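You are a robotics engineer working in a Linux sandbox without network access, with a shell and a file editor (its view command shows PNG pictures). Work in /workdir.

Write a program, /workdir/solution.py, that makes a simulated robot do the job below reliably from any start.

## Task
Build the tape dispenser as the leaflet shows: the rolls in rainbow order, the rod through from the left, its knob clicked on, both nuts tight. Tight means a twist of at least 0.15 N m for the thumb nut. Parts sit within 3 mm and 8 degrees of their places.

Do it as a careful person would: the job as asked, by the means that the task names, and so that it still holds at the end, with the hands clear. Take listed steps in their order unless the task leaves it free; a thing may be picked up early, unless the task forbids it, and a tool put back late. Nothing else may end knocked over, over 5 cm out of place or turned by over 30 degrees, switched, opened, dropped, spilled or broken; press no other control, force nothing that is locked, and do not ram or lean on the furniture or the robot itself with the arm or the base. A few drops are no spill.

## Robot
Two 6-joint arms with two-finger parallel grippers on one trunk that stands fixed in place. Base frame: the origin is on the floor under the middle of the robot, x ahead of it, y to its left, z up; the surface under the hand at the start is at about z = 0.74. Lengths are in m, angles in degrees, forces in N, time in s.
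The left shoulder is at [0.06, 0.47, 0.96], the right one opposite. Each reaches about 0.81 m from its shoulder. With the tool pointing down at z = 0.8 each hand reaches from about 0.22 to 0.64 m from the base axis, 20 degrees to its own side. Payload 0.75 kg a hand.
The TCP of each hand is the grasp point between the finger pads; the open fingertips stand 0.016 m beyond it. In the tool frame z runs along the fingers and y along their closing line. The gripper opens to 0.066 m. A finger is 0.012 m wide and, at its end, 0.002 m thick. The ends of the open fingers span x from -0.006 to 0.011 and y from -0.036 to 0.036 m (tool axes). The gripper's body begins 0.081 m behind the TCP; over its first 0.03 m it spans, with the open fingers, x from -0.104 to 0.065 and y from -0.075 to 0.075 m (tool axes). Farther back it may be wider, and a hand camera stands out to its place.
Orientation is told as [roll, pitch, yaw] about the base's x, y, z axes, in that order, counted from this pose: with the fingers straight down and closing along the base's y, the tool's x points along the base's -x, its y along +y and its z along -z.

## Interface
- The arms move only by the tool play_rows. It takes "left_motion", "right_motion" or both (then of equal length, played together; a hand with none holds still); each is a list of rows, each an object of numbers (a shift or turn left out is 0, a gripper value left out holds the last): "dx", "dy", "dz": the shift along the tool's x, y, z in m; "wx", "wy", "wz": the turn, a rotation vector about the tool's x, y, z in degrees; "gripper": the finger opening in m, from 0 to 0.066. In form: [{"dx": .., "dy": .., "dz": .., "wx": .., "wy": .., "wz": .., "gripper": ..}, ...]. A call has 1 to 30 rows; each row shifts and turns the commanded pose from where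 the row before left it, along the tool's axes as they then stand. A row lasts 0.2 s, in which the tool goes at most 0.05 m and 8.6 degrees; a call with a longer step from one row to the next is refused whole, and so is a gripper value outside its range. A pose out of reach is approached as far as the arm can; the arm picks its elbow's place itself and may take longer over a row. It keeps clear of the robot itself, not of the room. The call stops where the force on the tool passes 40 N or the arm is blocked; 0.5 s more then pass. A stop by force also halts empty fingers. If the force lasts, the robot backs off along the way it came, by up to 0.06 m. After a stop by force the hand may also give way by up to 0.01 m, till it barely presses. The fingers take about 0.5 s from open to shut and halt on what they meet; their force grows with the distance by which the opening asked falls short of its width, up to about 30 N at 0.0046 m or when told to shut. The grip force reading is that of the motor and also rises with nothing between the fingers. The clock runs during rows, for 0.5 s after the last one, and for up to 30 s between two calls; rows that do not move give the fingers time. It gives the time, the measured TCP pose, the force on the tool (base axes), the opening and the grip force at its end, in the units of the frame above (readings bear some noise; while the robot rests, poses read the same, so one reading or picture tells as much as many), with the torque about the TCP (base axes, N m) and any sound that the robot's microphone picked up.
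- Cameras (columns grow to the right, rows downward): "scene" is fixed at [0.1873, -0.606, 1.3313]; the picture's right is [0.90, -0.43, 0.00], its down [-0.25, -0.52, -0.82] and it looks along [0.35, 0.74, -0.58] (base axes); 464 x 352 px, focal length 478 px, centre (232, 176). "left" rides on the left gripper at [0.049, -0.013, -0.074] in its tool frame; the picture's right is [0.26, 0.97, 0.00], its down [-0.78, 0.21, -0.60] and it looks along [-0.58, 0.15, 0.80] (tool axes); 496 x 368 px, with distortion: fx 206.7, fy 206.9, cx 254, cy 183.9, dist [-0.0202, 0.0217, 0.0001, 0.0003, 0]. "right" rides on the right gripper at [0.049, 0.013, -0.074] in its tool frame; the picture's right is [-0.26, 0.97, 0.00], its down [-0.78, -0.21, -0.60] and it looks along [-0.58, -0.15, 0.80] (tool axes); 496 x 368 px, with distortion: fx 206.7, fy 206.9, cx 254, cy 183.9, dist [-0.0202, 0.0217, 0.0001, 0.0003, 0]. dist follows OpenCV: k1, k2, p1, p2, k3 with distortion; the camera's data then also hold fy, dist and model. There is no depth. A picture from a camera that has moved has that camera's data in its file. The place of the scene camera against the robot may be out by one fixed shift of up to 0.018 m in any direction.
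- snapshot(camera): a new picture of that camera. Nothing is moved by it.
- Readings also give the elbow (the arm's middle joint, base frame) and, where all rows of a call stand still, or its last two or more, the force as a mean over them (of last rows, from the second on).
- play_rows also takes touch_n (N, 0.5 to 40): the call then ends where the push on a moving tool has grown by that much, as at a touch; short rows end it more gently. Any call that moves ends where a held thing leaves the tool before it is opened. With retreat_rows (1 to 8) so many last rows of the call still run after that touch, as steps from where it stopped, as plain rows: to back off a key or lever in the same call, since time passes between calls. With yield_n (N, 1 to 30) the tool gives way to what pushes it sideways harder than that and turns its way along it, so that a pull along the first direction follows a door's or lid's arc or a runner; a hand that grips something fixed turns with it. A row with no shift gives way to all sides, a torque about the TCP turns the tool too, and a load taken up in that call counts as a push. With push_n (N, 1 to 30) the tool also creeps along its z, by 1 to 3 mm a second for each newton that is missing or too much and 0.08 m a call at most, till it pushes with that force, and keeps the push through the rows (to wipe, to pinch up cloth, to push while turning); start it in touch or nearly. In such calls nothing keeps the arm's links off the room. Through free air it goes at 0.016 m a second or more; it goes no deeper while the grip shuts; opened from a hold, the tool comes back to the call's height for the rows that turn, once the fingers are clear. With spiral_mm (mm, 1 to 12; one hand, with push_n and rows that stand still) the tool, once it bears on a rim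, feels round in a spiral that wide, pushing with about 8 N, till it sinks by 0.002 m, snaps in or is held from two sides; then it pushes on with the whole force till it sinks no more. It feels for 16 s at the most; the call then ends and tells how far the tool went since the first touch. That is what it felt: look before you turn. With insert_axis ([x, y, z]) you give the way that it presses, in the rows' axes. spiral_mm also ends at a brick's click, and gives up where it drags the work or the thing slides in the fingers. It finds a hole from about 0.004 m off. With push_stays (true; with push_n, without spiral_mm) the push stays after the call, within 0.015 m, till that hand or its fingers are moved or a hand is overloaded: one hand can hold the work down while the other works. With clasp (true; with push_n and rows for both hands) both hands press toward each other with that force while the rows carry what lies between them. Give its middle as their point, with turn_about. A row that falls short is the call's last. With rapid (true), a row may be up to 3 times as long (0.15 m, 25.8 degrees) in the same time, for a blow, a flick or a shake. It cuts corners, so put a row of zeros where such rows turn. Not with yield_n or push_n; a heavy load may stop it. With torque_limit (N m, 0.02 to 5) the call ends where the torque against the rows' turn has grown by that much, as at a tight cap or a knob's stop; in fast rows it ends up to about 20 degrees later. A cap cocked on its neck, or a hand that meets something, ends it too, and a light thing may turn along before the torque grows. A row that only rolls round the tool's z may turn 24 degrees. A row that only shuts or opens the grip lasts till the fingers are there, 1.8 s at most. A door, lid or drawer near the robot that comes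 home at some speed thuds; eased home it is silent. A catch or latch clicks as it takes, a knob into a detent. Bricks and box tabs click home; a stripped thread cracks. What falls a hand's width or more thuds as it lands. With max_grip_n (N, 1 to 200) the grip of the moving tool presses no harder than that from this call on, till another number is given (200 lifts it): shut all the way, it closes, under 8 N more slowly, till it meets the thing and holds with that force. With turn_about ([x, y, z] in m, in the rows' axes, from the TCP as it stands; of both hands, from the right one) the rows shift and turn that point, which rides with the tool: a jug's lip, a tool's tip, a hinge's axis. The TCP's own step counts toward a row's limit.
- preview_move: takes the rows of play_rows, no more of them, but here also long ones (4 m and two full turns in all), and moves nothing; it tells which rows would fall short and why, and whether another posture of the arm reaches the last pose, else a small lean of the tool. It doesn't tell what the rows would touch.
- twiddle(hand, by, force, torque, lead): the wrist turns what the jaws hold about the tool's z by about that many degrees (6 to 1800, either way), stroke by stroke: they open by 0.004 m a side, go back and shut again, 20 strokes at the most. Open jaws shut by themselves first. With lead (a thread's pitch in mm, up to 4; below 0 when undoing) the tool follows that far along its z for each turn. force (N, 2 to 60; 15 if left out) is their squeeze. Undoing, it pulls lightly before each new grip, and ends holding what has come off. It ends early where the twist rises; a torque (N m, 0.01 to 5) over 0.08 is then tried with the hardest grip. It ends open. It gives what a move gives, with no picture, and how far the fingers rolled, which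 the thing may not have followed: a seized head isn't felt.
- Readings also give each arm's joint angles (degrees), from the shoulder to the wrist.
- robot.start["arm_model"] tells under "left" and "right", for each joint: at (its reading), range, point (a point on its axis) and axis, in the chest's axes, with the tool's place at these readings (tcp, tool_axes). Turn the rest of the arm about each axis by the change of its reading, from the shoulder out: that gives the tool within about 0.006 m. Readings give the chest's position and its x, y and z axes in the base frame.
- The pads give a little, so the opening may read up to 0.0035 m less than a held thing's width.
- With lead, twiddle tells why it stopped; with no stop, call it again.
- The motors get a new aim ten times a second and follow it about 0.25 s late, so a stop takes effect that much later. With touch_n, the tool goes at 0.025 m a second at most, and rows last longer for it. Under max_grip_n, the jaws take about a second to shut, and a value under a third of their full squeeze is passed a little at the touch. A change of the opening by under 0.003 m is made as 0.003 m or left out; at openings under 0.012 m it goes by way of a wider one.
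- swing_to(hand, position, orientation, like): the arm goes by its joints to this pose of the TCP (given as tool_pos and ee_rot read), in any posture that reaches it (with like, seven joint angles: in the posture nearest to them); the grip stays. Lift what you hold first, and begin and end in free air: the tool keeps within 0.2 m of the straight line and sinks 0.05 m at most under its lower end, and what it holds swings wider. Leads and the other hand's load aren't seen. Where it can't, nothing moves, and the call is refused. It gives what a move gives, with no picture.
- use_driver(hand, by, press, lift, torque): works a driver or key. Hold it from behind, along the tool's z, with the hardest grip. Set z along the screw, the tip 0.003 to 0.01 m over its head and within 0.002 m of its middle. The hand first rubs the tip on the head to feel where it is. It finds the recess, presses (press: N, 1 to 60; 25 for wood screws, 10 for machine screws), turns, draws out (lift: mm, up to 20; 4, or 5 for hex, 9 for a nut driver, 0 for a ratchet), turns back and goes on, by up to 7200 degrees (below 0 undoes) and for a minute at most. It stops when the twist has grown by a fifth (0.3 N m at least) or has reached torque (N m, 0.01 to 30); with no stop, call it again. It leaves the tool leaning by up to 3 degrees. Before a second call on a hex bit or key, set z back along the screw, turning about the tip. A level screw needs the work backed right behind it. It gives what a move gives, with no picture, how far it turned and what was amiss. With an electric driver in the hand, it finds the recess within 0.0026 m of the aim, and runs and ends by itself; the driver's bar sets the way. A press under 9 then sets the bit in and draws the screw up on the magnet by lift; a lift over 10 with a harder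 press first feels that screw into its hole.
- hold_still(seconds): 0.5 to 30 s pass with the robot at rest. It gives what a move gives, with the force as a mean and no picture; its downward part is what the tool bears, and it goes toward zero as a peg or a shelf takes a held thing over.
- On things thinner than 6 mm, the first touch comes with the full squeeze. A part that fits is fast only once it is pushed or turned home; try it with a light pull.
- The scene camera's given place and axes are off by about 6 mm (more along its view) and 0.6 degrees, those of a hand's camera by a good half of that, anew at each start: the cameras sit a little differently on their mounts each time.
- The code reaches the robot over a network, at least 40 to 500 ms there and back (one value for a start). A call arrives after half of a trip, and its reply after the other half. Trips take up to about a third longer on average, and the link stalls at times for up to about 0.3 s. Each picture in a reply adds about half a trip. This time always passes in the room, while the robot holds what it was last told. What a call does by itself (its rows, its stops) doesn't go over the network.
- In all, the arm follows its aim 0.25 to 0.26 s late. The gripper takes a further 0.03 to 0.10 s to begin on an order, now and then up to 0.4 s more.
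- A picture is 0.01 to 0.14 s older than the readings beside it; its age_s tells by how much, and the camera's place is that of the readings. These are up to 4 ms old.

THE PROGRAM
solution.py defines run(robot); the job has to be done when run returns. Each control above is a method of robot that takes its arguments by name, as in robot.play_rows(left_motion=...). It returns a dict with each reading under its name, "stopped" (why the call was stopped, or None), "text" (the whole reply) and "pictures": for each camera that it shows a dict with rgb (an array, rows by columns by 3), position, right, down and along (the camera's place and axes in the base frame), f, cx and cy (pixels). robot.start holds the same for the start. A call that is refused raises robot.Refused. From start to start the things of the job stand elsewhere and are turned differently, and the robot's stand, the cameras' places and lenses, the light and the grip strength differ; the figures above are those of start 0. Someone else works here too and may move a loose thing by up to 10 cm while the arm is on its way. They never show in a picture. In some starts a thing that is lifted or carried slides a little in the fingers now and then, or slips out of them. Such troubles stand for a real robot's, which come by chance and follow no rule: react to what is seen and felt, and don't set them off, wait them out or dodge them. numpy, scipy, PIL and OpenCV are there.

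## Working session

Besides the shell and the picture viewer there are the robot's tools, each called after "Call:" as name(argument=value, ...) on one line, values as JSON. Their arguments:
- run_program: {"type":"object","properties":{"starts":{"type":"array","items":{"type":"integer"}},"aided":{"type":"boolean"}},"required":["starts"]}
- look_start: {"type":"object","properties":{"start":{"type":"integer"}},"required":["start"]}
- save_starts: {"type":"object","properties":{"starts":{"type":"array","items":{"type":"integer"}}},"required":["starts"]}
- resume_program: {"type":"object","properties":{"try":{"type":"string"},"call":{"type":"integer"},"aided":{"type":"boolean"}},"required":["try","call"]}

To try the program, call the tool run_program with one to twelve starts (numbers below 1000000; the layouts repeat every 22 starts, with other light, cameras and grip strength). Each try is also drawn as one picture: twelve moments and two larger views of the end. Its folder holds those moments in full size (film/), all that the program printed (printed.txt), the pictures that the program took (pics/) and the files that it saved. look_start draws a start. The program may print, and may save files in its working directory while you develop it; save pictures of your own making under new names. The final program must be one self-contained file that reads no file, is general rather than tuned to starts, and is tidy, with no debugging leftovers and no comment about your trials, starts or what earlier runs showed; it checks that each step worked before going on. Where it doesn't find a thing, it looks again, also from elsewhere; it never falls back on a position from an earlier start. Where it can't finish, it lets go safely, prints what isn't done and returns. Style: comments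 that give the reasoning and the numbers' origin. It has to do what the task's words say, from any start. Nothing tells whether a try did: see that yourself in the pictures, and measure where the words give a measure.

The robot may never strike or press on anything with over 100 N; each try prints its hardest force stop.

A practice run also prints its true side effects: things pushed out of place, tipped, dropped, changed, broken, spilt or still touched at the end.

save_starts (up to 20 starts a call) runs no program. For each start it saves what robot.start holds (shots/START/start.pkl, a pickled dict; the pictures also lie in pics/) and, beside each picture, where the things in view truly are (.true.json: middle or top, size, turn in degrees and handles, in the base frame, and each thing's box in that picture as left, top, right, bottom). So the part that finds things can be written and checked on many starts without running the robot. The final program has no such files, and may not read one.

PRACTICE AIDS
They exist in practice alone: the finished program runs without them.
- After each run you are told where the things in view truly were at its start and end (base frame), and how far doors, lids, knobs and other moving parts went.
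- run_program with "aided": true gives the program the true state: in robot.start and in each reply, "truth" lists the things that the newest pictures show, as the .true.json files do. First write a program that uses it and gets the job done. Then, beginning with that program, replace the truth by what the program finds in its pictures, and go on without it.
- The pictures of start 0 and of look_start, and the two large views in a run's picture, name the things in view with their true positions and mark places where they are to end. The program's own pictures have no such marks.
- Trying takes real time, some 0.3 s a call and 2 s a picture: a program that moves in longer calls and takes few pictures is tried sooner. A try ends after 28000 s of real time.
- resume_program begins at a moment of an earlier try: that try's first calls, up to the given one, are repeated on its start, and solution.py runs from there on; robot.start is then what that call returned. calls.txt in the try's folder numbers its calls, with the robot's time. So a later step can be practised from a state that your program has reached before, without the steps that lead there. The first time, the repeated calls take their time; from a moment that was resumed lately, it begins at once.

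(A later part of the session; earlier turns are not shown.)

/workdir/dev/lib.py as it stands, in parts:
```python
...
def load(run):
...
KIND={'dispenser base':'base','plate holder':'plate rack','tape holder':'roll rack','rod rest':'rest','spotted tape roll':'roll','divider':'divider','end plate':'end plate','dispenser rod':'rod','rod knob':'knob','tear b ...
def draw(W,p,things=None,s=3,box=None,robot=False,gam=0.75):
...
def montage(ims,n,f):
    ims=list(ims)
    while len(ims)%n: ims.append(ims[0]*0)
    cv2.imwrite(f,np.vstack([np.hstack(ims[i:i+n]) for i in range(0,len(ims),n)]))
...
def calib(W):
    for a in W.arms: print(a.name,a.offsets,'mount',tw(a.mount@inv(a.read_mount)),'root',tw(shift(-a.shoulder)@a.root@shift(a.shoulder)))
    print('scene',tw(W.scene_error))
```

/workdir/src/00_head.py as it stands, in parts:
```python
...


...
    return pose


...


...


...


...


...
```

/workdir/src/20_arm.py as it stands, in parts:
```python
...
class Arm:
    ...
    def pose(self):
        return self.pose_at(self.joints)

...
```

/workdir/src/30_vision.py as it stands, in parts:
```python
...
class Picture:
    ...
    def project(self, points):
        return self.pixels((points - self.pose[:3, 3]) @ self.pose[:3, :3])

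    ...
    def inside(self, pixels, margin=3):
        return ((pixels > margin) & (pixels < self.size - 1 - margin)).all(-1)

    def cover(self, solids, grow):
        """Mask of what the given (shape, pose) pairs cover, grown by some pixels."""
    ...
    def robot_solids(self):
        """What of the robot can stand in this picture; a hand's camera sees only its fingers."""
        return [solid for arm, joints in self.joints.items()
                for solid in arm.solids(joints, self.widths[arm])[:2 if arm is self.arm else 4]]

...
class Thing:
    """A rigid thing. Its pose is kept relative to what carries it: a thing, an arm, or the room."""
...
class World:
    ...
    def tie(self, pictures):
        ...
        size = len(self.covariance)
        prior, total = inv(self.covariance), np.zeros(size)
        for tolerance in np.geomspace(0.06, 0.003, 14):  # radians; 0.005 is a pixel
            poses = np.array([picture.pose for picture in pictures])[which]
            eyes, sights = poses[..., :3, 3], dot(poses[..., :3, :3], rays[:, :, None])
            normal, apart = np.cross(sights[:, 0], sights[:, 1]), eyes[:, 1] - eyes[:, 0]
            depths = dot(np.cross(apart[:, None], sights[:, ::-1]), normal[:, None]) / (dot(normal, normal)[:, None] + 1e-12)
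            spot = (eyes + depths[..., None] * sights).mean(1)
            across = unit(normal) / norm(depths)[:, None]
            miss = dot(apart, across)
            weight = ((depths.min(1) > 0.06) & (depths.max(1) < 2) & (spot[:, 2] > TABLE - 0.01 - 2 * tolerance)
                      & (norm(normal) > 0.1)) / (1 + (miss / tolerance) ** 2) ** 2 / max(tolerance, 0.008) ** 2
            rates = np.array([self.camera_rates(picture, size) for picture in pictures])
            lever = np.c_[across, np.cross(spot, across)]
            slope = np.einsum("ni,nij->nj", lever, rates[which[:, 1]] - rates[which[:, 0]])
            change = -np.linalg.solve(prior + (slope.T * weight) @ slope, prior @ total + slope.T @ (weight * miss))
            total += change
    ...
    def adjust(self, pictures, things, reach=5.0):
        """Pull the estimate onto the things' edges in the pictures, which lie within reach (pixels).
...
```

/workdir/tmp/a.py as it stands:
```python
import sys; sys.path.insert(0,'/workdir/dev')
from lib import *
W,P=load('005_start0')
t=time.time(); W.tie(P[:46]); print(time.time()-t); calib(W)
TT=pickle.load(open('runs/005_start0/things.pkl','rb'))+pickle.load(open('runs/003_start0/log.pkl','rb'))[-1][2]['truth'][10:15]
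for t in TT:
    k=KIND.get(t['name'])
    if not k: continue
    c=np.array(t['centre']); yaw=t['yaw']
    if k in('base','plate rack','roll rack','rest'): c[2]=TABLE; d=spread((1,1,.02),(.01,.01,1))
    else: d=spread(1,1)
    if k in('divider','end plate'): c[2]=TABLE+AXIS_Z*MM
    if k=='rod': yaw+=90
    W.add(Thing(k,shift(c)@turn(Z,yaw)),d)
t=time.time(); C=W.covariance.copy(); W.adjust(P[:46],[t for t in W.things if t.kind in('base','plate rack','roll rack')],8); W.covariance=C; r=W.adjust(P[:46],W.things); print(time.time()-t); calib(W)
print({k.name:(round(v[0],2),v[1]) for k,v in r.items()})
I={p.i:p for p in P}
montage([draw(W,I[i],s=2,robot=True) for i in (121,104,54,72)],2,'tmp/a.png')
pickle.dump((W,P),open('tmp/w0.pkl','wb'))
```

```bash
cd /workdir && cat src/00_head.py src/10_shapes.py; cat truth.py; cat dev/kin.py
```

```text
"""Build the paper tape dispenser of the leaflet.

Lengths are in m and angles in degrees, except inside 6-vectors ("twists": a shift, then a
rotation vector in radians). Shapes are drawn in mm. Poses are 4x4 matrices, often stacked.
"""
import itertools

import cv2
import numpy as np
from scipy.linalg import block_diag
from scipy.optimize import least_squares
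from scipy.spatial import ConvexHull
from scipy.spatial.transform import Rotation

cv2.setNumThreads(1)

MM = 0.001
DEG = np.pi / 180
TABLE = 0.74
X, Y, Z = np.eye(3)
EYE = np.eye(4)


class Trouble(Exception):
    """A step did not work out; the message says what was seen or felt."""


# ---------------------------------------------------------------------------- poses

def screw(twist):
    """The pose, or stack of poses, that a twist stands for."""
    twist = np.asarray(twist, float)
    pose = np.tile(EYE, twist.shape[:-1] + (1, 1))
    turned = Rotation.from_rotvec(twist[..., 3:].reshape(-1, 3)).as_matrix()
    pose[..., :3, :3] = turned.reshape(twist.shape[:-1] + (3, 3))
    pose[..., :3, 3] = twist[..., :3]
    return pose


def twist_of(pose):
    return np.r_[pose[:3, 3], Rotation.from_matrix(pose[:3, :3]).as_rotvec()]


def turn(axis, degrees):
    vector = np.multiply.outer(np.radians(degrees), axis)
    return screw(np.concatenate([0 * vector, vector], -1))


def shift(offset):
    offset = np.asarray(offset, float)
    pose = np.tile(EYE, offset.shape[:-1] + (1, 1))
    pose[..., :3, 3] = offset
    return pose


def mm(x=0.0, y=0.0, z=0.0):
    return shift(np.stack(np.broadcast_arrays(x, y, z), -1) * MM)


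def inv(pose):
    return np.linalg.inv(pose)


def carry(pose, points):
    """Points as a pose, or each of a stack of poses, moves them."""
    return points @ np.swapaxes(pose[..., :3, :3], -1, -2) + pose[..., None, :3, 3]


def norm(vectors):
    return np.linalg.norm(vectors, axis=-1)


def unit(vectors):
    return vectors / np.maximum(norm(vectors), 1e-12)[..., None]


def dot(a, b):
    return np.einsum("...i,...i->...", a, b)


def angle_between(a, b):
    """The angle of the turn that leads from pose a to pose b."""
    trace = np.einsum("...ij,...ij->...", a[..., :3, :3], b[..., :3, :3])
    return np.degrees(np.arccos(np.clip((trace - 1) / 2, -1, 1)))


def adjoint(pose):
    """Maps a small twist in a pose's own axes to the same motion in the outer frame."""
    out = block_diag(pose[:3, :3], pose[:3, :3])
    out[:3, 3:] = np.cross(pose[:3, 3], pose[:3, :3].T).T
    return out


def spread(millimetres, degrees):
    """Standard deviations of a twist; each argument is one number or three."""
    return np.r_[np.ones(3) * millimetres * MM, np.ones(3) * degrees * DEG]


def combine(*stacks):
    """All products that take one pose from each stack."""
    out = EYE[None]
    for stack in stacks:
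        out = (out[:, None] @ np.reshape(stack, (1, -1, 4, 4))).reshape(-1, 4, 4)
    return out
# ---------------------------------------------------------------------------- shapes

class Hull:
    """A convex solid, as planes (for distances and sight lines) and as points on its edges."""

    def __init__(self, corners, spacing=5.0):
        corners = np.asarray(corners, float) * MM
        hull = ConvexHull(corners)
        self.planes = np.unique(hull.equations.round(6), axis=0).astype(np.float32)
        self.corners = corners[hull.vertices]
        self.centre = (corners.min(0) + corners.max(0)) / 2
        self.radius = norm(corners - self.centre).max()
        points = [self.corners]
        for face, neighbours in enumerate(hull.neighbors):
            for k, other in enumerate(neighbours):
                if other > face and hull.equations[face, :3] @ hull.equations[other, :3] < 0.999:
                    a, b = corners[np.delete(hull.simplices[face], k)]
                    points.append(np.linspace(a, b, int(norm(b - a) / (spacing * MM)) + 2)[1:-1])
        self.points = np.vstack(points).astype(np.float32)

    def distance(self, points):
        """A lower bound of the distance, exact over the faces; below 0 inside."""
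        flat = points.reshape(-1, 3).astype(np.float32)
        return (self.planes[:, :3] @ flat.T + self.planes[:, 3:]).max(0).reshape(points.shape[:-1])

    def blocks(self, eye, points, grow):
        """Which sight lines from the eye to the points pass through the solid, grown by so much."""
        outside = (self.planes[:, :3] @ eye + self.planes[:, 3] - grow)[:, None]
        rate = self.planes[:, :3] @ (points - eye).T
        crossing = -outside / np.where(rate == 0, 1e-12, rate)
        enter = np.where(rate < 0, crossing, 0).max(0)
        leave = np.where(rate >= 0, crossing, 1).min(0)
        return enter < leave


def block(xs, ys, zs):
    return list(itertools.product(xs, ys, zs))


def rectangle(x, y, width, depth):
    return np.array([(-1, -1), (1, -1), (1, 1), (-1, 1)]) * (width / 2, depth / 2) + (x, y)


def arc(x, y, radius, angles):
    return np.c_[x + radius * np.cos(np.radians(angles)), y + radius * np.sin(np.radians(angles))]


def circle(radius, x=0.0, y=0.0, sides=20):
    """A polygon whose sides touch the circle, as edges are sampled in the middle of a side."""
    return arc(x, y, radius / np.cos(np.pi / sides), (np.arange(sides) + 0.5) * 360 / sides)


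class Shape:
    """Convex solids, and samples of the edges that a camera sees on them.

    An edge sample is a row of: place (3), tangent (3), the normals of the two faces that meet
    there (3 + 3), the radius if it is the outline of a round side (else 0), and 1 if it is the rim
    of a recess, which is darker than the face around it.
    """

    def __init__(self, step=5.0):
        self.hulls = []
        self.edges = np.zeros((0, 14))
        self.step = step

    def line(self, a, b, first, second, frame, radius=0.0, dark=0):
        a, b = np.asarray(a, float), np.asarray(b, float)
        count = max(1, round(norm(b - a) / self.step))
        places = carry(frame, (a + np.outer((np.arange(count) + 0.5) / count, b - a)) * MM)
        rest = np.r_[(np.array([unit(b - a), first, second]) @ frame[:3, :3].T).ravel(), radius * MM, dark]
        self.edges = np.vstack([self.edges, np.c_[places, np.tile(rest, (count, 1))]])

    def solid(self, corners, frame=EYE, spacing=5.0):
        self.hulls.append(Hull(carry(frame, np.array(corners, float) * MM) / MM, spacing))
        return self

    def rim(self, outline, z, up, frame=EYE, inner=False, dark=0):
        """The edge around a face at height z that looks up (+1) or down (-1), or around a hole in it."""
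        for a, b in zip(outline, np.roll(outline, -1, 0)):
            side = up * Z if inner else unit(np.cross(np.r_[b - a, 0], Z))
            self.line(np.r_[a, z], np.r_[b, z], up * Z, side, frame, dark=dark)
        return self

    def prism(self, outline, low, high, frame=EYE):
        self.rim(outline, low, -1, frame).rim(outline, high, 1, frame)
        sides = unit(np.cross(np.c_[np.roll(outline, -1, 0) - outline, np.zeros(len(outline))], Z))
        for corner, before, after in zip(outline, np.roll(sides, 1, 0), sides):
            if before @ after < 0.5:
                self.line(np.r_[corner, low], np.r_[corner, high], before, after, frame)
        return self.solid([(*corner, z) for corner in outline for z in (low, high)], frame)

    def cylinder(self, radius, low, high, frame=EYE, bore=0.0):
        for z, up in ((low, -1), (high, 1)):
            self.rim(circle(radius, sides=int(np.clip(radius * 1.5, 8, 24))), z, up, frame)
            if bore:
                self.rim(circle(bore, sides=int(np.clip(bore * 1.5, 8, 24))), z, up, frame, inner=True)
            self.line(low * Z, high * Z, 0 * Z, 0 * Z, frame, radius=up * radius)
        return self.solid([(*corner, z) for corner in circle(radius * 0.99, sides=12) for z in (low, high)], frame)

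    def facing(self, eye, rows=slice(None)):
        """Places and tangents of the edge samples, and which of them face an eye (or each of a stack)."""
        edges = self.edges[rows]
        tangent, radius = edges[:, 3:6], edges[:, 12:13]
        sight = eye[..., None, :] - edges[:, :3]
        seen = np.maximum(dot(sight, edges[:, 6:9]), dot(sight, edges[:, 9:12])) > 0.1 * norm(sight)
        places = edges[:, :3] + 0 * sight
        rounded = radius[:, 0] != 0
        if rounded.any():
            across = np.cross(tangent[rounded], sight[..., rounded, :])
            lean = np.clip(radius[rounded] / norm(across)[..., None], -1, 1)
            across = unit(across)
            places[..., rounded, :] += radius[rounded] * (
                np.sqrt(1 - lean ** 2) * across + lean * np.cross(across, tangent[rounded]))
        return places, tangent, seen | rounded


# The kit, measured in pictures. The base's x runs from the leaflet's left to its right and its
# studs are at the front (-y). Plates, rolls, rod and knob all have the rod's axis as their own x.
ALONG_X = turn(unit(X + Y + Z), 120)  # a prism's x, y, z become y, z, x
BASE_TOP, AXIS_Y, AXIS_Z = 16.0, 24.4, 31.6
SLOTS = [-80.5, -52.0, -26.0, 0.0, 26.0, 52.0, 80.5]
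POCKETS = [-65.0, -39.0, -13.0, 13.0, 39.0, 65.0]
STUDS, STUD_Y, COLLAR_TOP, STUD_TOP = [-70.0, 70.0], -42.0, 28.0, 54.0
PLATE_FOOT = -26.6  # from the hole down to a plate's lower edge
RACK_SLOTS = [-93.0, -62.0, -31.0, 0.0, 31.0, 62.0, 93.0]
RACK_POCKETS = [-102.0, -68.0, -34.0, 0.0, 34.0, 68.0]


def slotted(shape, places, y):
    for k, x in enumerate(places):
        shape.rim(rectangle(x, y, 9.7 if k in (0, 6) else 4.7, 50.8), BASE_TOP, 1, inner=True, dark=1)
    return shape


def base_shape():
    shape = slotted(Shape(6).prism(rectangle(0, 0, 190, 120), 0, BASE_TOP), SLOTS, AXIS_Y)
    for x in POCKETS:
        shape.rim(rectangle(x, AXIS_Y, 16.9, 28.1), BASE_TOP, 1, inner=True, dark=1)
    for x in STUDS:
        shape.cylinder(7, BASE_TOP, COLLAR_TOP, mm(x, STUD_Y)).cylinder(2.5, COLLAR_TOP, STUD_TOP, mm(x, STUD_Y))
    return shape


def plate_shape(thickness, height, rounding):
    top = PLATE_FOOT + height - rounding
    outline = np.vstack([[(-25, PLATE_FOOT), (25, PLATE_FOOT)],
                         arc(25 - rounding, top, rounding, np.linspace(0, 90, 6)),
                         arc(rounding - 25, top, rounding, np.linspace(90, 180, 6))])
    shape = Shape(4).prism(outline, -thickness / 2, thickness / 2, ALONG_X)
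    for side in (-1, 1):
        shape.rim(circle(5.5, sides=10), side * thickness / 2, side, ALONG_X, inner=True)
    return shape


def roll_rack_shape():
    shape = Shape(6).prism(rectangle(0, 0, 240, 50), 0, 14)
    for x in RACK_POCKETS:
        shape.rim(rectangle(x, 0, 17, 28), 14, 1, inner=True, dark=1)
    return shape


def rest_shape():
    shape = Shape(6).prism(rectangle(0, 0, 200, 75), 0, 3)
    for x in (-50, 50):
        shape.prism(rectangle(x, 0, 8, 75), 3, 16)
    return shape


def bar_shape():
    shape = Shape(5).prism(rectangle(0, 0, 170, 18), -6, 6)
    for x, side in itertools.product(STUDS, (-1, 1)):
        shape.rim(circle(3.5, x, sides=8), 6 * side, side, inner=True)
    return shape


SHAPES = {
    "base": base_shape(),
    "plate rack": slotted(Shape(6).prism(rectangle(0, 0, 220, 66), 0, BASE_TOP), RACK_SLOTS, 0),
    "roll rack": roll_rack_shape(),
    "rest": rest_shape(),
    "roll": Shape(4).cylinder(21, -7.5, 7.5, ALONG_X, bore=15),
    "divider": plate_shape(4, 54, 15),
    "end plate": plate_shape(9, 62, 15),
    "rod": Shape(5).cylinder(11, -101, -81, ALONG_X).cylinder(5, -81, 101, ALONG_X),
    "knob": Shape(3).cylinder(11, -10, 10, ALONG_X),
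    "bar": bar_shape(),
    "nut": Shape(3).cylinder(12.5, -2, 7.5, bore=2.5).cylinder(7, -7.5, -2),
}

# The hand in its tool frame, from the robot's description and its own pictures. A finger is drawn
# from its inner tip outward; its inner face leans away by 5 degrees, so flat things are held at the tip.
FINGERTIP = 16.3
PAD_X = 2.5  # the middle of the fingertip is this far beside the TCP


def finger_shape(side):
    return (Shape()
            .solid(np.array(block((-2.5, 7.5), (0, 2), [FINGERTIP]) + block((-17, 19), (5.5, 21), [-38])) * (1, side, 1), spacing=3)
            .solid(np.array(block((-17, 20), (5.5, 27), [-38]) + block((-23, 28), (7, 30), (-47, -81))) * (1, side, 1), spacing=10))


def palm_shape(side):
    return (Shape()
            .solid(block((-32, 32), (-75, 75), (-81, -112)), spacing=15)  # the fingers' rail
            .solid(block((30, 66), (-5 * side, 31 * side), (-66, -108)), spacing=15)  # the camera
            .solid(block((-106, -30), (-25, 25), (-81, -155)), spacing=15)  # the bracket opposite
            .solid(block((-34, 34), (-34, 34), (-112, -230)), spacing=25))


FINGERS = {side: finger_shape(side) for side in (-1, 1)}
FOREARM = Shape().solid(block((-35, 35), (-45, 45), (-310, 20)), spacing=30)
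import json,sys
def truth(i):
    out=[]
    for c in ['scene','left','right']:
        for t in json.load(open(f'shots/{i}/pics/000_{c}.true.json'))['things']:
            if not any(o['name']==t['name'] and o['centre']==t['centre'] for o in out): out.append(t)
    return out
if __name__=='__main__':
    import pickle
    names=set()
    for i in range(22):
        T=truth(i)
        d=pickle.load(open(f'shots/{i}/start.pkl','rb'))
        print('---',i,d['chest position'],d['arm_model']['left']['point'][1],d['pictures']['scene']['position'],d['pictures']['left']['f'])
        for t in T:
            names.add(t['name'])
            if t['name']=='divider': continue
            if t['name']=='spotted tape roll' and t['centre'][2]-T[0]['foot_top_z'][0]>0.026 and i>0 and T[0]['name']=='dispenser base': continue
            print('  ',t['name'][-9:],t['centre'],t['yaw'],t['tilt'],t['foot_top_z'][0], end=';')
        print()
    print(names)
import numpy as np
from scipy.spatial.transform import Rotation as Rot
R0=np.diag([-1.,1,-1])
def rpy(r): return Rot.from_euler('xyz',r,degrees=True).as_matrix()@R0
def to_rpy(R): return Rot.from_matrix(R@R0).as_euler('xyz',degrees=True)
def rx(a):
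    c,s=np.cos(np.radians(a)),np.sin(np.radians(a)); return np.array([[1,0,0],[0,c,-s],[0,s,c]])
def ry(a):
    c,s=np.cos(np.radians(a)),np.sin(np.radians(a)); return np.array([[c,0,s],[0,1,0],[-s,0,c]])
def rz(a):
    c,s=np.cos(np.radians(a)),np.sin(np.radians(a)); return np.array([[c,-s,0],[s,c,0],[0,0,1]])
def T(R=np.eye(3),p=(0,0,0)):
    M=np.eye(4); M[:3,:3]=R; M[:3,3]=p; return M
SG={'left':-1,'right':1}
L1,OFF,L2,L3=0.30585,11.227,0.3,0.1998
def shoulder(h): return np.array([0.06,-0.47*SG[h],0.96])
def fk(h,q,full=False):
    s=SG[h]
    A=rz(s*q[0]); B=A@ry(q[1]+OFF); e=shoulder(h)+B[:,2]*L1
    C=A@ry(q[1]+q[2]); w=e+C[:,2]*L2
    D=C@rz(s*q[3]); E=D@ry(q[4]); F=E@rz(s*q[5])
    M=T(F,w+F[:,2]*L3)
    if full: return M,[shoulder(h),shoulder(h),e,w,w,w],[s*A[:,2],A[:,1],A[:,1],s*C[:,2],D[:,1],s*E[:,2]]
    return M
LO=np.array([-175,-104,15,-175,-105,-175.]); HI=np.array([175,70,178,175,126,175.])
def ik(h,M):
    s=SG[h]; w=M[:3,3]-M[:3,2]*L3-shoulder(h)
    az=np.degrees(np.arctan2(w[1],w[0])); r=np.hypot(w[0],w[1]); d=np.linalg.norm(w)
    c=(d*d-L1*L1-L2*L2)/(2*L1*L2)
    if abs(c)>1: return None
    b=np.arccos(c); a=np.degrees(np.arctan2(r,w[2])-np.arctan2(L2*np.sin(b),L1+L2*c))
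    q2=a-OFF; q3=np.degrees(b)+OFF
    W=(rz(az)@ry(q2+q3)).T@M[:3,:3]
    q5=np.degrees(np.arccos(np.clip(W[2,2],-1,1)))
    q4=np.degrees(np.arctan2(W[1,2],W[0,2])); q6=np.degrees(np.arctan2(W[2,1],-W[2,0]))
    return np.array([s*az,q2,q3,s*q4,q5,s*q6])
def ok(h,M,m=2):
    q=ik(h,M); return q is not None and (q>LO+m).all() and (q<HI-m).all()
def q6(q7): return np.delete(np.array(q7,float),2)
```

View /workdir/start0/pics/000_scene.png

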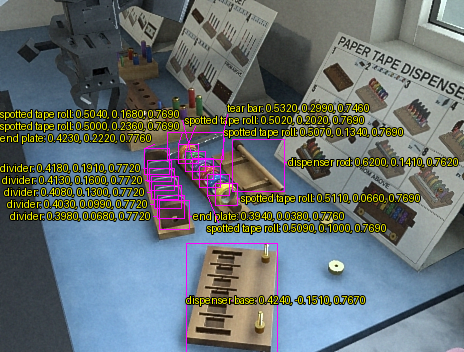

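```bash
cd /workdir && python3 - <<'E'
import re
s=open('src/30_vision.py').read()
s=s.replace("across = unit(normal) / norm(depths)[:, None]","across = unit(normal) / np.maximum(norm(depths), 0.05)[:, None]")
open('src/30_vision.py','w').write(s)
E
python3 tmp/a.py
```

```text
tie 15039 7101
7.5804283618927
left [-0.10  0.04 -0.27  0.87 -0.94 -0.28] mount [ 1.78 -0.13 -0.62  0.18 -0.20 -0.00] root [-0.31  0.74 -0.15  0.02  0.11  0.03]
right [ 0.22  0.27 -0.26 -1.22 -0.06  0.53] mount [ 1.79  0.73 -2.20 -0.18 -0.04  0.01] root [-0.23 -0.31  0.31 -0.12 -0.11  0.05]
scene [ 9.43  3.17 -0.49  0.53  0.42  0.44]
6.862889766693115
left [-0.18  0.03 -0.18  0.88 -1.03 -0.16] mount [ 1.74  0.00 -0.90  0.10 -0.13 -0.00] root [-2.66  2.17  0.77 -0.02  0.22  0.04]
right [ 0.31  0.32 -0.21 -1.24 -0.18  0.50] mount [ 1.22  1.20 -2.04 -0.20  0.04 -0.00] root [-1.47  0.80  1.52 -0.17 -0.08  0.08]
scene [ 6.77  5.78  2.10  0.66  0.44  0.37]
{'base': (np.float64(0.93), 9329), 'end plate': (np.float64(0.91), 990), 'divider': (np.float64(0.86), 905), 'roll': (np.float64(0.82), 1101), 'rod': (np.float64(0.73), 2887), 'bar': (np.float64(0.91), 2055), 'knob': (np.float64(0.86), 582), 'nut': (np.float64(0.91), 1380), 'roll rack': (np.float64(0.83), 3023), 'rest': (np.float64(0.67), 4612), 'plate rack': (np.float64(0.92), 2753)}
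```

View /workdir/tmp/a.png

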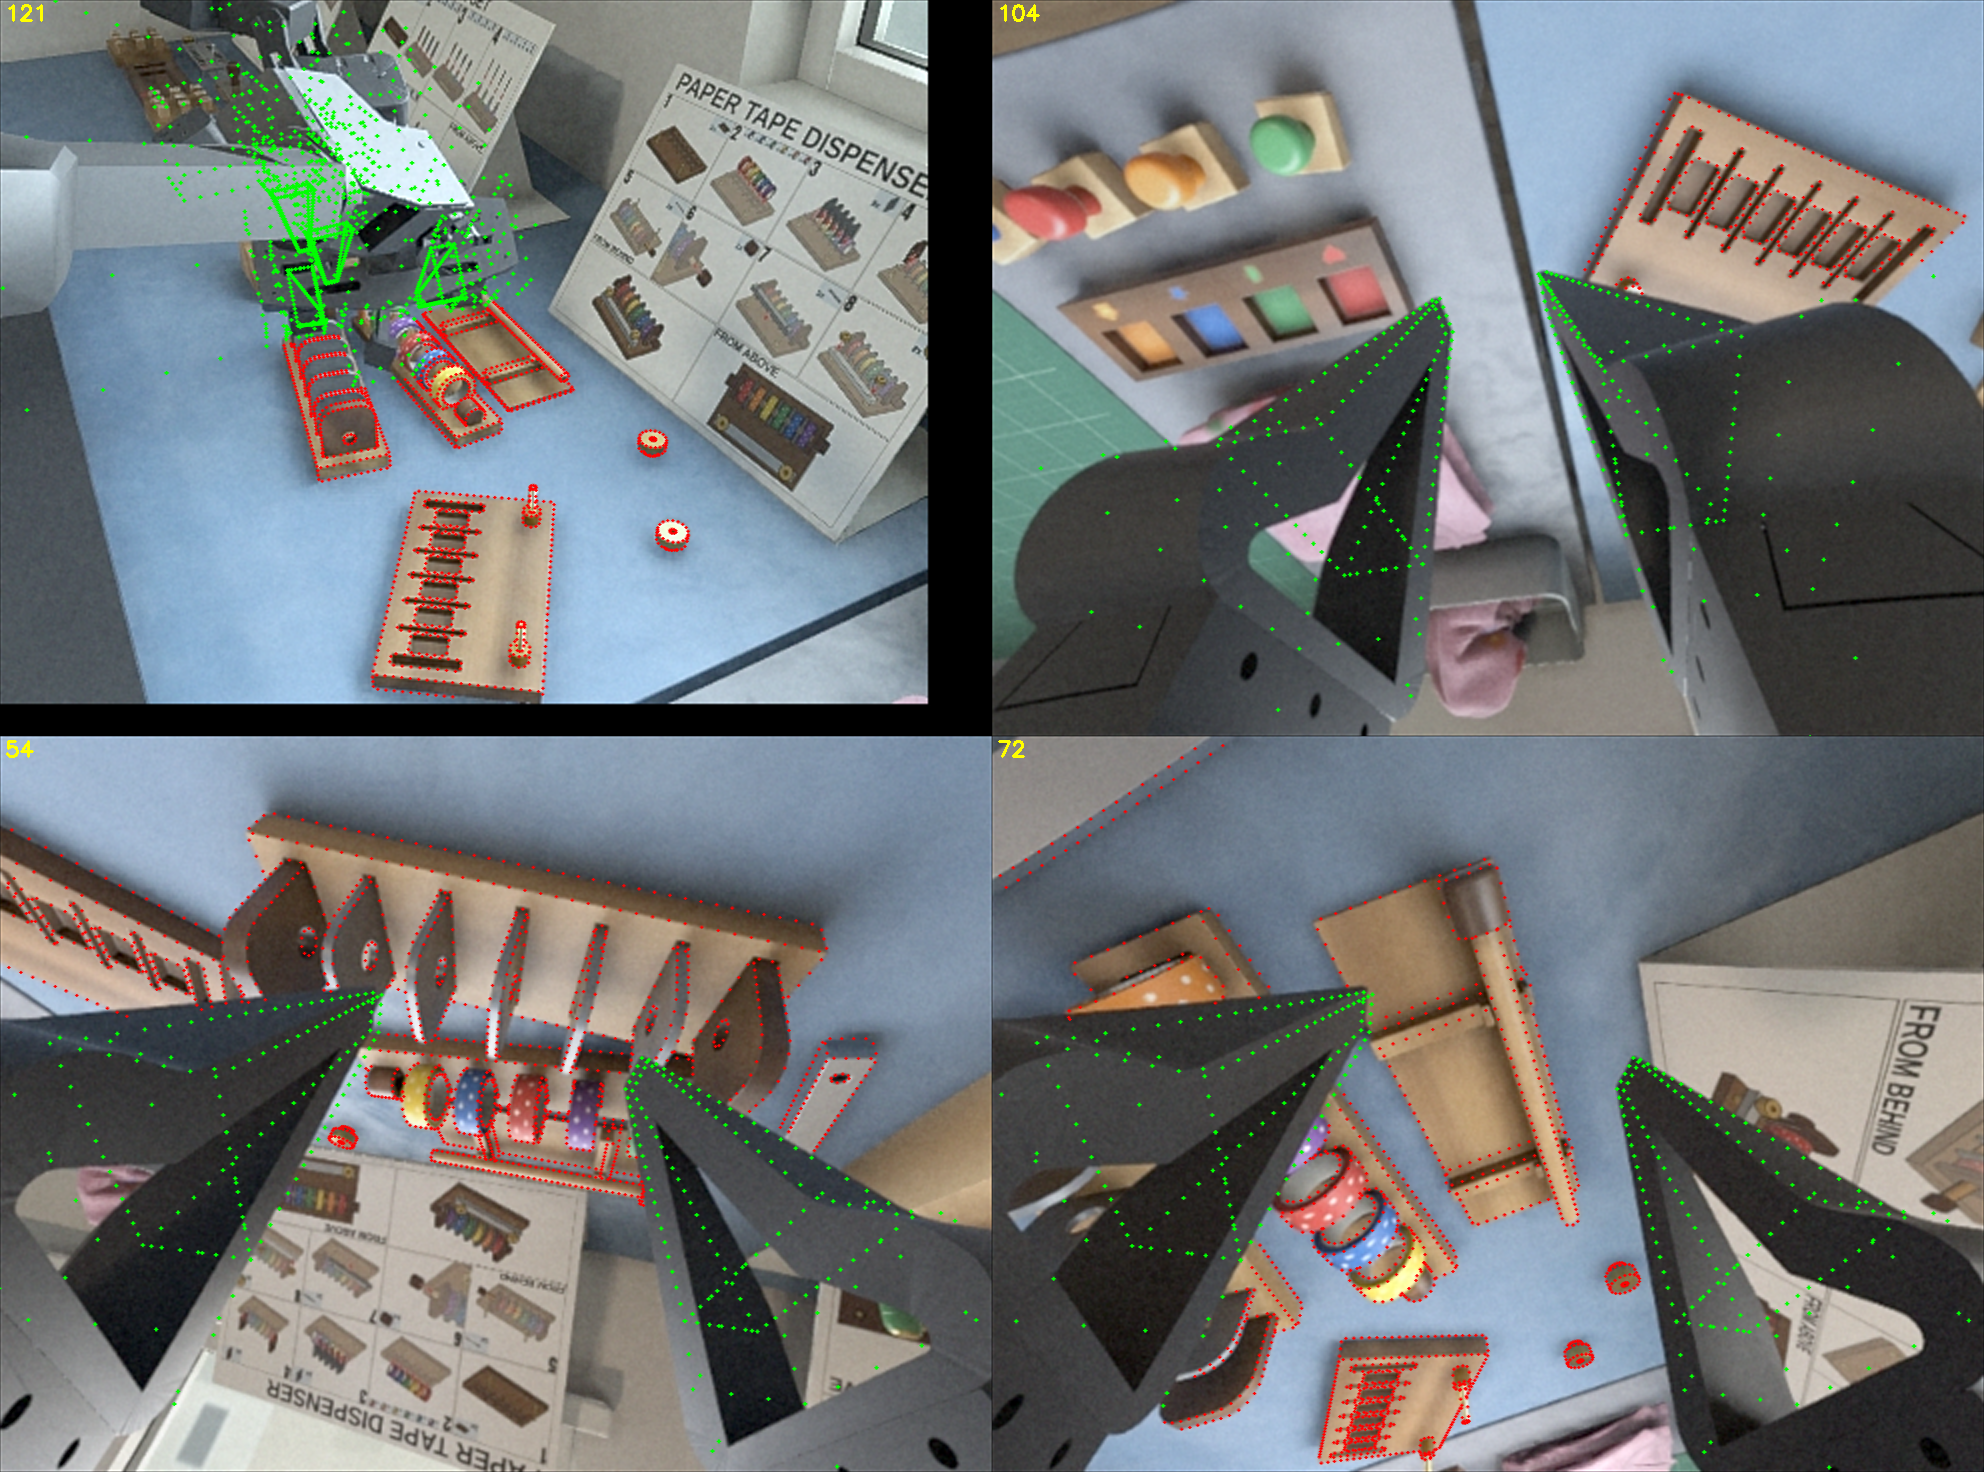

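```bash
cd /workdir && cat >> dev/lib.py <<'E'
def best_views(W,P,thing,n,local=(0,0,0),key=None):
    """pictures in which a local point of a thing is nearest and not hidden by the fingers"""
    c=carry(thing.pose,np.array([local])*MM)[0]; out=[]
    for p in P:
        W.aim(p); u=p.project(c)
        if p.inside(u,15) and not p.cover(p.robot_solids(),4)[int(u[1]),int(u[0])]: out.append((norm(p.pose[:3,3]-c)/p.focal[0],p))
    out.sort(key=lambda x:x[0]); return c,[p for d,p in out[:n]]
def zoomed(W,p,c,half_mm,size=330,**k):
    W.aim(p); d=(c-p.pose[:3,3])@p.pose[:3,2]; h=half_mm*MM/d*p.focal[0]; u=p.project(np.array(c))
    return cv2.resize(draw(W,p,k.pop('things',None),size/2/h,(u[0]-h,u[1]-h,u[0]+h,u[1]+h),**k),(size,size))
E
cat > tmp/b.py <<'E'
import sys; sys.path.insert(0,'/workdir/dev')
from lib import *
import __main__
W,P=pickle.load(open('tmp/w0.pkl','rb'))
T={}
for t in W.things: T.setdefault(t.kind,[]).append(t)
for t in W.things: print(t.kind,t.pose[:3,3]*1e3,Rotation.from_matrix(t.pose[:3,:3]).as_euler('xyz',degrees=True))
ims=[]
for k,i,loc,h in (('base',0,(70,-42,35),28),('nut',0,(0,0,0),22),('knob',0,(0,0,0),25),('end plate',0,(0,0,5),42)):
    c,ps=best_views(W,P,T[k][i],5,loc)
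    ims+=[zoomed(W,p,c,h) for p in ps]
montage(ims,5,'tmp/a.png')
E
python3 tmp/b.py
```

```text
base [ 423.90 -151.57  740.00] [  0.00   0.00  57.07]
end plate [ 422.57  221.55  771.48] [  0.13   0.10 -98.85]
end plate [ 393.42   37.88  771.63] [ -0.09   0.03 -98.78]
divider [ 417.58  190.96  771.85] [  0.01  -0.09 -98.99]
divider [ 412.63  160.27  771.81] [ -0.32  -0.00 -98.97]
divider [ 407.71  129.71  771.82] [ -0.26   0.06 -99.12]
divider [ 402.84   99.00  771.83] [ -0.53  -0.07 -98.94]
divider [ 397.99   68.38  771.88] [ -0.26  -0.02 -98.74]
roll [ 506.73  133.96  768.55] [ -0.00   0.01 -86.20]
roll [ 500.24  236.00  768.70] [ -0.00   0.52 -86.56]
roll [ 511.04   66.03  768.46] [ -0.00  -0.27 -86.16]
roll [ 502.39  201.97  768.47] [  0.00   0.48 -86.29]
roll [ 508.89  100.02  768.57] [ -0.00  -0.25 -85.91]
roll [ 504.48  167.98  768.49] [ -0.00   0.42 -86.66]
rod [ 620.61  141.16  762.24] [  0.00  -0.16 -88.90]
bar [ 532.21  299.21  745.51] [  -1.25   -0.10 -168.87]
knob [ 513.64   32.72  760.48] [  0.00   0.42 -85.81]
nut [652.07 -70.91 747.16] [   0.11    0.04  165.00]
nut [ 597.13 -176.52  747.34] [-0.10 -0.21 34.00]
roll rack [ 506.74  134.20  739.99] [  0.00   0.00 -86.41]
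rest [ 596.29  141.20  740.01] [ -0.00  -0.00 -88.95]
plate rack [ 408.12  129.63  740.00] [ -0.00   0.00 -99.00]
```

View /workdir/tmp/a.png

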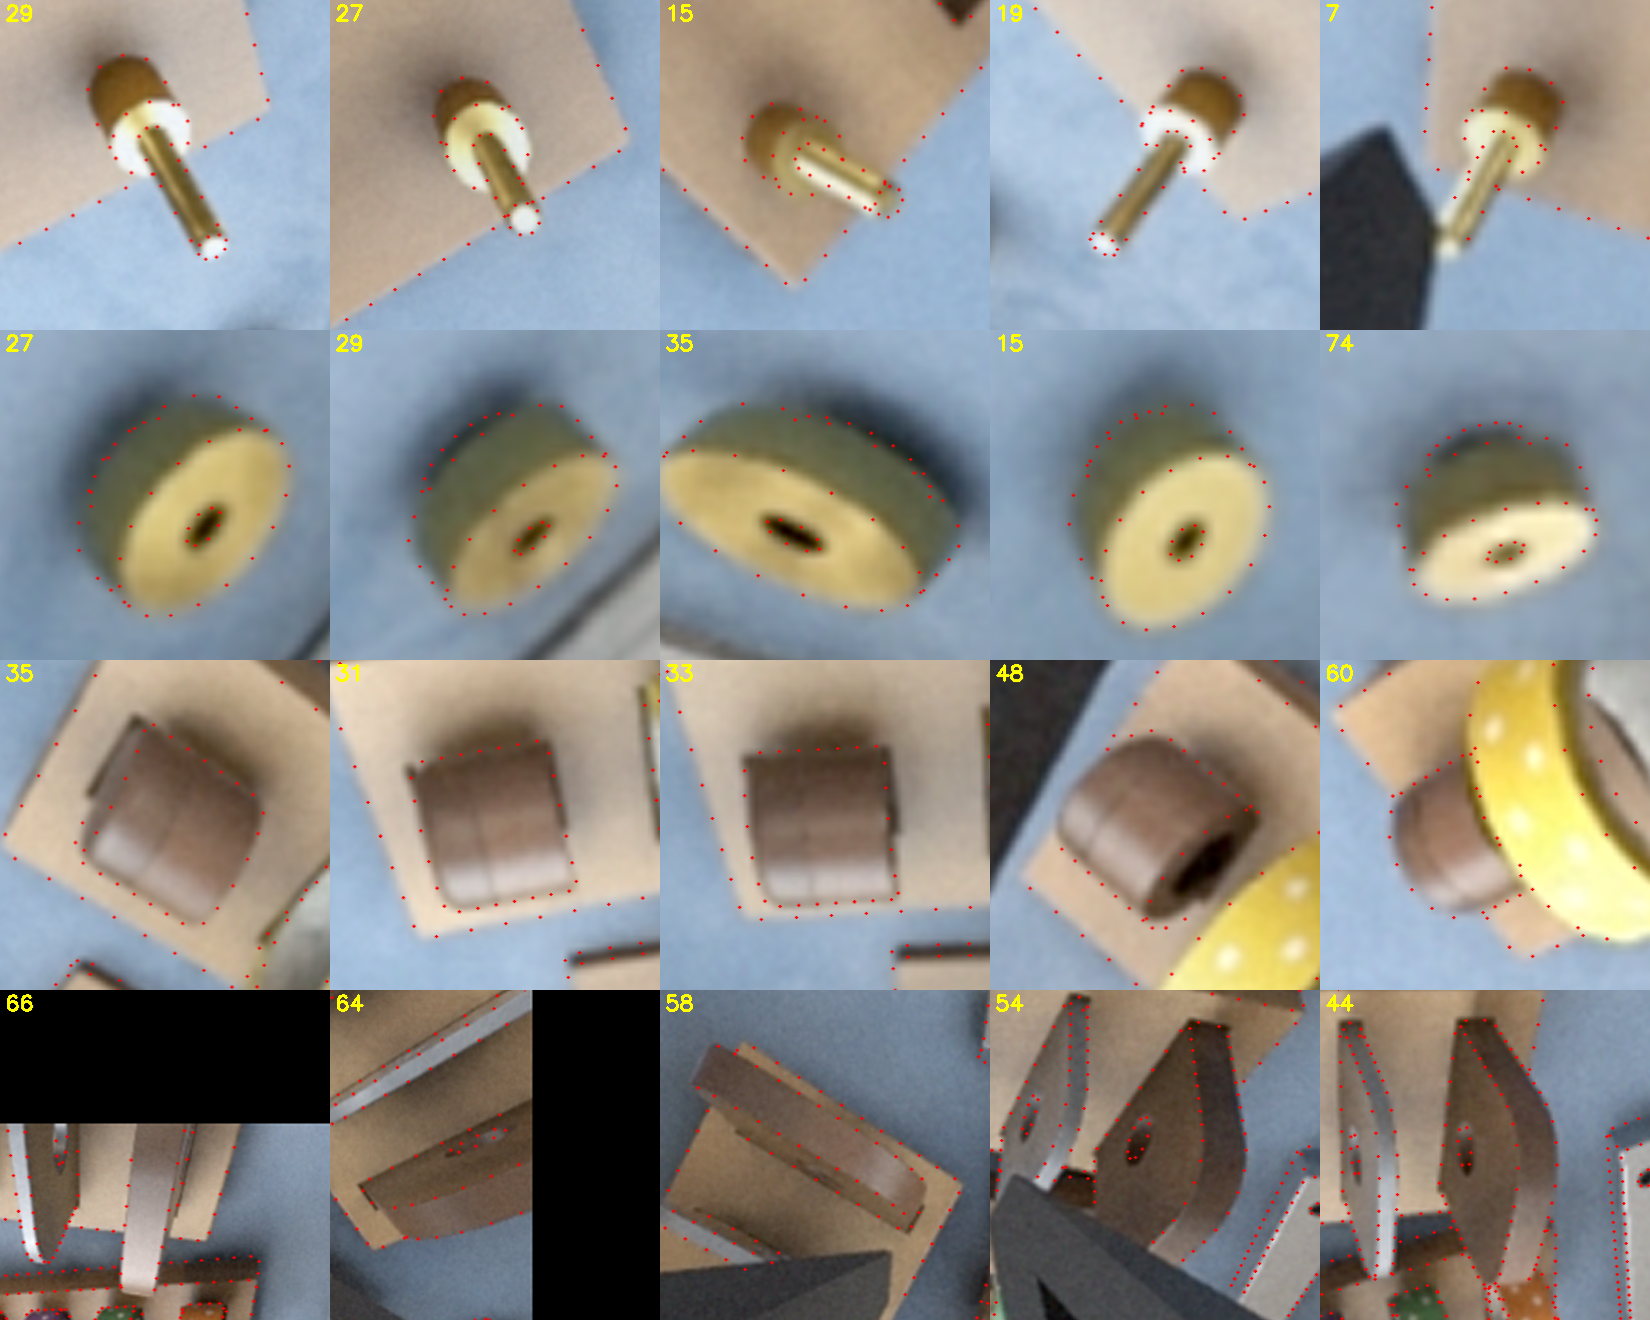

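```bash
cd /workdir && cat > tmp/a.py <<'E'
import sys; sys.path.insert(0,'/workdir/dev')
from lib import *
for s in map(int,sys.argv[1:]):
    W,P=load(f'005_start{s}')
    P=P[:48]
    W.tie(P[::2]); 
    TT=pickle.load(open(f'runs/005_start{s}/things.pkl','rb'))
    seen=[]
    for l in pickle.load(open(f'runs/005_start{s}/log.pkl','rb')): TT+=l['r'].get('truth',[])
    if s==0: TT+=pickle.load(open('runs/003_start0/log.pkl','rb'))[-1][2]['truth'][10:15]
    for t in TT:
        k=KIND.get(t['name'])
        if not k or any(k==a and norm(np.subtract(b,t['centre']))<.008 for a,b in seen): continue
        seen.append((k,t['centre']))
        c=np.array(t['centre']); yaw=t['yaw']; E=EYE
        if k in('base','plate rack','roll rack','rest'): c[2]=TABLE; d=spread((1,1,.02),(.01,.01,1))
        else: d=spread(1,1)
        if k in('divider','end plate'): c[2]=TABLE+AXIS_Z*MM
        if k=='rod': yaw+=90
        if k=='roll' and c[2]<.75: E=turn(Y,90)
        if t['tilt']>3: print(t)
        W.add(Thing(k,shift(c)@turn(Z,yaw)@E),d)
    C=W.covariance.copy(); W.adjust(P,[t for t in W.things if t.kind in('base','plate rack','roll rack','end plate')],8); W.covariance=C.copy(); r=W.adjust(P,W.things); W.covariance=C; r=W.adjust(P,W.things); calib(W)
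    print([(k.name,round(float(v[0]),2),v[1]) for k,v in r.items()])
    pickle.dump((W,P),open(f'tmp/w{s}.pkl','wb'))
E
(python3 tmp/a.py 0 8 > tmp/o1.txt & python3 tmp/a.py 11 21 > tmp/o2.txt; wait); cat tmp/o1.txt tmp/o2.txt
```

```text
tie 3798 1997
{'name': 'dispenser rod', 'centre': [0.62, 0.141, 0.762], 'size': [0.022, 0.022, 0.202], 'yaw': -179.0, 'tilt': 90, 'foot_top_z': [0.75, 0.774]}
{'name': 'rod knob', 'centre': [0.513, 0.032, 0.761], 'size': [0.022, 0.022, 0.02], 'yaw': -86.0, 'tilt': 90, 'foot_top_z': [0.75, 0.772]}
left [-0.18  0.04 -0.18  0.88 -1.03 -0.17] mount [ 1.79  0.01 -0.91  0.10 -0.13 -0.00] root [-2.57  2.08  1.05 -0.03  0.26  0.05]
right [ 0.32  0.32 -0.21 -1.24 -0.18  0.51] mount [ 1.22  1.24 -2.04 -0.19  0.03 -0.00] root [-1.32  0.72  1.86 -0.17 -0.03  0.08]
scene [ 6.97  5.76  2.05  0.65  0.42  0.39]
[('base', 0.93, 9331), ('end plate', 0.87, 765), ('end plate', 0.91, 1003), ('divider', 0.87, 751), ('divider', 0.84, 811), ('divider', 0.84, 930), ('divider', 0.86, 1008), ('divider', 0.86, 1039), ('roll', 0.73, 1206), ('roll', 0.83, 923), ('roll', 0.82, 1090), ('roll', 0.83, 965), ('roll', 0.78, 1124), ('roll', 0.82, 1099), ('rod', 0.69, 2885), ('bar', 0.91, 2185), ('knob', 0.85, 593), ('nut', 0.92, 1264), ('nut', 0.91, 1380), ('roll rack', 0.84, 3095), ('rest', 0.67, 4639), ('plate rack', 0.92, 3052)]
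tie 2434 1049
{'name': 'spotted tape roll', 'centre': [0.395, 0.185, 0.747], 'size': [0.015, 0.042, 0.042], 'yaw': -118.0, 'tilt': 90, 'foot_top_z': [0.74, 0.755]}
{'name': 'spotted tape roll', 'centre': [0.602, 0.144, 0.747], 'size': [0.015, 0.042, 0.042], 'yaw': 122.0, 'tilt': 90, 'foot_top_z': [0.74, 0.755]}
{'name': 'spotted tape roll', 'centre': [0.468, 0.066, 0.761], 'size': [0.015, 0.042, 0.042], 'yaw': 11.0, 'tilt': 4, 'foot_top_z': [0.739, 0.783]}
{'name': 'dispenser rod', 'centre': [0.612, -0.013, 0.762], 'size': [0.022, 0.022, 0.202], 'yaw': 180.0, 'tilt': 90, 'foot_top_z': [0.75, 0.774]}
{'name': 'tear bar', 'centre': [0.588, -0.287, 0.757], 'size': [0.17, 0.018, 0.012], 'yaw': -86.0, 'tilt': 8, 'foot_top_z': [0.74, 0.774]}
{'name': 'rod knob', 'centre': [0.448, -0.091, 0.761], 'size': [0.022, 0.022, 0.02], 'yaw': -84.0, 'tilt': 90, 'foot_top_z': [0.75, 0.772]}
{'name': 'thumb nut', 'centre': [0.587, -0.251, 0.748], 'size': [0.025, 0.025, 0.015], 'yaw': -5.0, 'tilt': 8, 'foot_top_z': [0.739, 0.758]}
left [ 0.76 -0.75  0.50 -2.61  0.92  3.76] mount [-0.71  0.82 -0.56  0.12  0.34 -0.06] root [ 4.73 -0.54  0.65  0.49  0.56 -0.19]
right [-0.05  0.09 -0.84  0.27 -0.48 -0.80] mount [-1.19  0.38  3.56 -0.28 -0.14 -0.01] root [-5.02 -0.55 -0.33 -0.18  0.29 -0.01]
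scene [-5.72 11.35  3.09 -0.03  0.46 -1.12]
[('base', 0.93, 10081), ('end plate', 0.87, 444), ('end plate', 0.91, 455), ('divider', 0.89, 398), ('divider', 0.84, 455), ('divider', 0.88, 525), ('divider', 0.88, 530), ('divider', 0.91, 422), ('roll', 0.78, 662), ('roll', 0.89, 654), ('roll', 0.85, 681), ('roll', 0.9, 988), ('roll', 0.81, 643), ('roll', 0.86, 771), ('rod', 0.65, 2650), ('bar', 0.46, 3463), ('knob', 0.78, 484), ('nut', 0.73, 535), ('nut', 0.83, 1570), ('plate rack', 0.87, 1729), ('roll rack', 0.85, 2572), ('rest', 0.67, 4670)]
tie 3991 2233
{'name': 'spotted tape roll', 'centre': [0.636, 0.136, 0.747], 'size': [0.015, 0.042, 0.042], 'yaw': -170.0, 'tilt': 90, 'foot_top_z': [0.74, 0.755]}
{'name': 'dispenser rod', 'centre': [0.638, -0.103, 0.762], 'size': [0.022, 0.022, 0.202], 'yaw': -177.0, 'tilt': 90, 'foot_top_z': [0.75, 0.774]}
{'name': 'rod knob', 'centre': [0.513, -0.117, 0.761], 'size': [0.022, 0.022, 0.02], 'yaw': -93.0, 'tilt': 90, 'foot_top_z': [0.75, 0.772]}
left [ 0.24 -0.25  0.15 -0.67 -1.67 -0.69] mount [ 3.82 -1.25  2.05 -0.05 -0.02  0.01] root [-3.80  0.03  0.34  0.18  0.12 -0.06]
right [ 0.10  0.04 -0.23 -0.89 -1.06  2.61] mount [ 0.34 -2.90 -3.48  0.14 -0.13  0.06] root [-5.88  1.61  0.60 -0.28  0.03  0.03]
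scene [10.05 -2.74  7.01 -0.78 -0.37  0.16]
[('base', 0.93, 9243), ('end plate', 0.93, 445), ('end plate', 0.9, 1048), ('divider', 0.88, 487), ('divider', 0.86, 622), ('divider', 0.87, 671), ('divider', 0.89, 700), ('divider', 0.92, 728), ('roll', 0.78, 1065), ('roll', 0.92, 1076), ('roll', 0.82, 1447), ('roll', 0.83, 926), ('roll', 0.79, 1195), ('roll', 0.83, 1032), ('rod', 0.73, 3172), ('bar', 0.95, 4285), ('knob', 0.87, 745), ('nut', 0.88, 1251), ('nut', 0.88, 975), ('plate rack', 0.89, 2126), ('roll rack', 0.86, 3244)]
tie 2511 1185
{'name': 'spotted tape roll', 'centre': [0.297, 0.282, 0.747], 'size': [0.015, 0.042, 0.042], 'yaw': 21.0, 'tilt': 90, 'foot_top_z': [0.74, 0.755]}
{'name': 'spotted tape roll', 'centre': [0.364, 0.293, 0.747], 'size': [0.015, 0.042, 0.042], 'yaw': 68.0, 'tilt': 90, 'foot_top_z': [0.74, 0.755]}
{'name': 'dispenser rod', 'centre': [0.641, 0.148, 0.762], 'size': [0.022, 0.022, 0.202], 'yaw': 174.0, 'tilt': 90, 'foot_top_z': [0.75, 0.774]}
left [-0.14 -1.00  0.20  2.01 -2.66 -0.31] mount [ 0.95 -3.43  0.50 -0.49  0.33  0.05] root [-3.91 -1.84 -2.46  0.52 -0.06  0.04]
right [ 0.58 -1.30 -0.07 -2.02  1.56 -2.55] mount [-2.56  0.37  3.22 -0.63 -0.02 -0.04] root [ 6.22 -5.16 -3.80 -0.62  0.45  0.15]
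scene [-18.92   3.80  17.35  -0.29   1.09  -0.23]
[('base', 0.52, 7617), ('end plate', 0.57, 588), ('end plate', 0.48, 920), ('divider', 0.48, 646), ('divider', 0.47, 727), ('divider', 0.43, 835), ('divider', 0.46, 808), ('divider', 0.47, 653), ('roll', 0.49, 934), ('roll', 0.61, 391), ('roll', 0.4, 1167), ('roll', 0.63, 659), ('roll', 0.43, 1013), ('roll', 0.53, 861), ('rod', 0.61, 2402), ('bar', 0.46, 3424)]
```

```bash
cd /workdir && cat > tmp/b.py <<'E'
import sys; sys.path.insert(0,'/workdir/dev')
from lib import *
W,P=pickle.load(open('tmp/w11.pkl','rb'))
T={}
for t in W.things: T.setdefault(t.kind,[]).append(t)
ims=[]
for k,i,loc,h in (('rod',0,(95,0,0),22),('rod',0,(-90,0,0),25),('rod',0,(50,-22,-5),50),('roll',1,(0,0,0),32)):
    c,ps=best_views(W,P,T[k][i],9,loc)
    ims+=[zoomed(W,p,c,h,things=[] if h==50 else None) for p in ps[::2]]
montage(ims,5,'tmp/a.png')
E
python3 tmp/b.py
```

```text
(no output)
```

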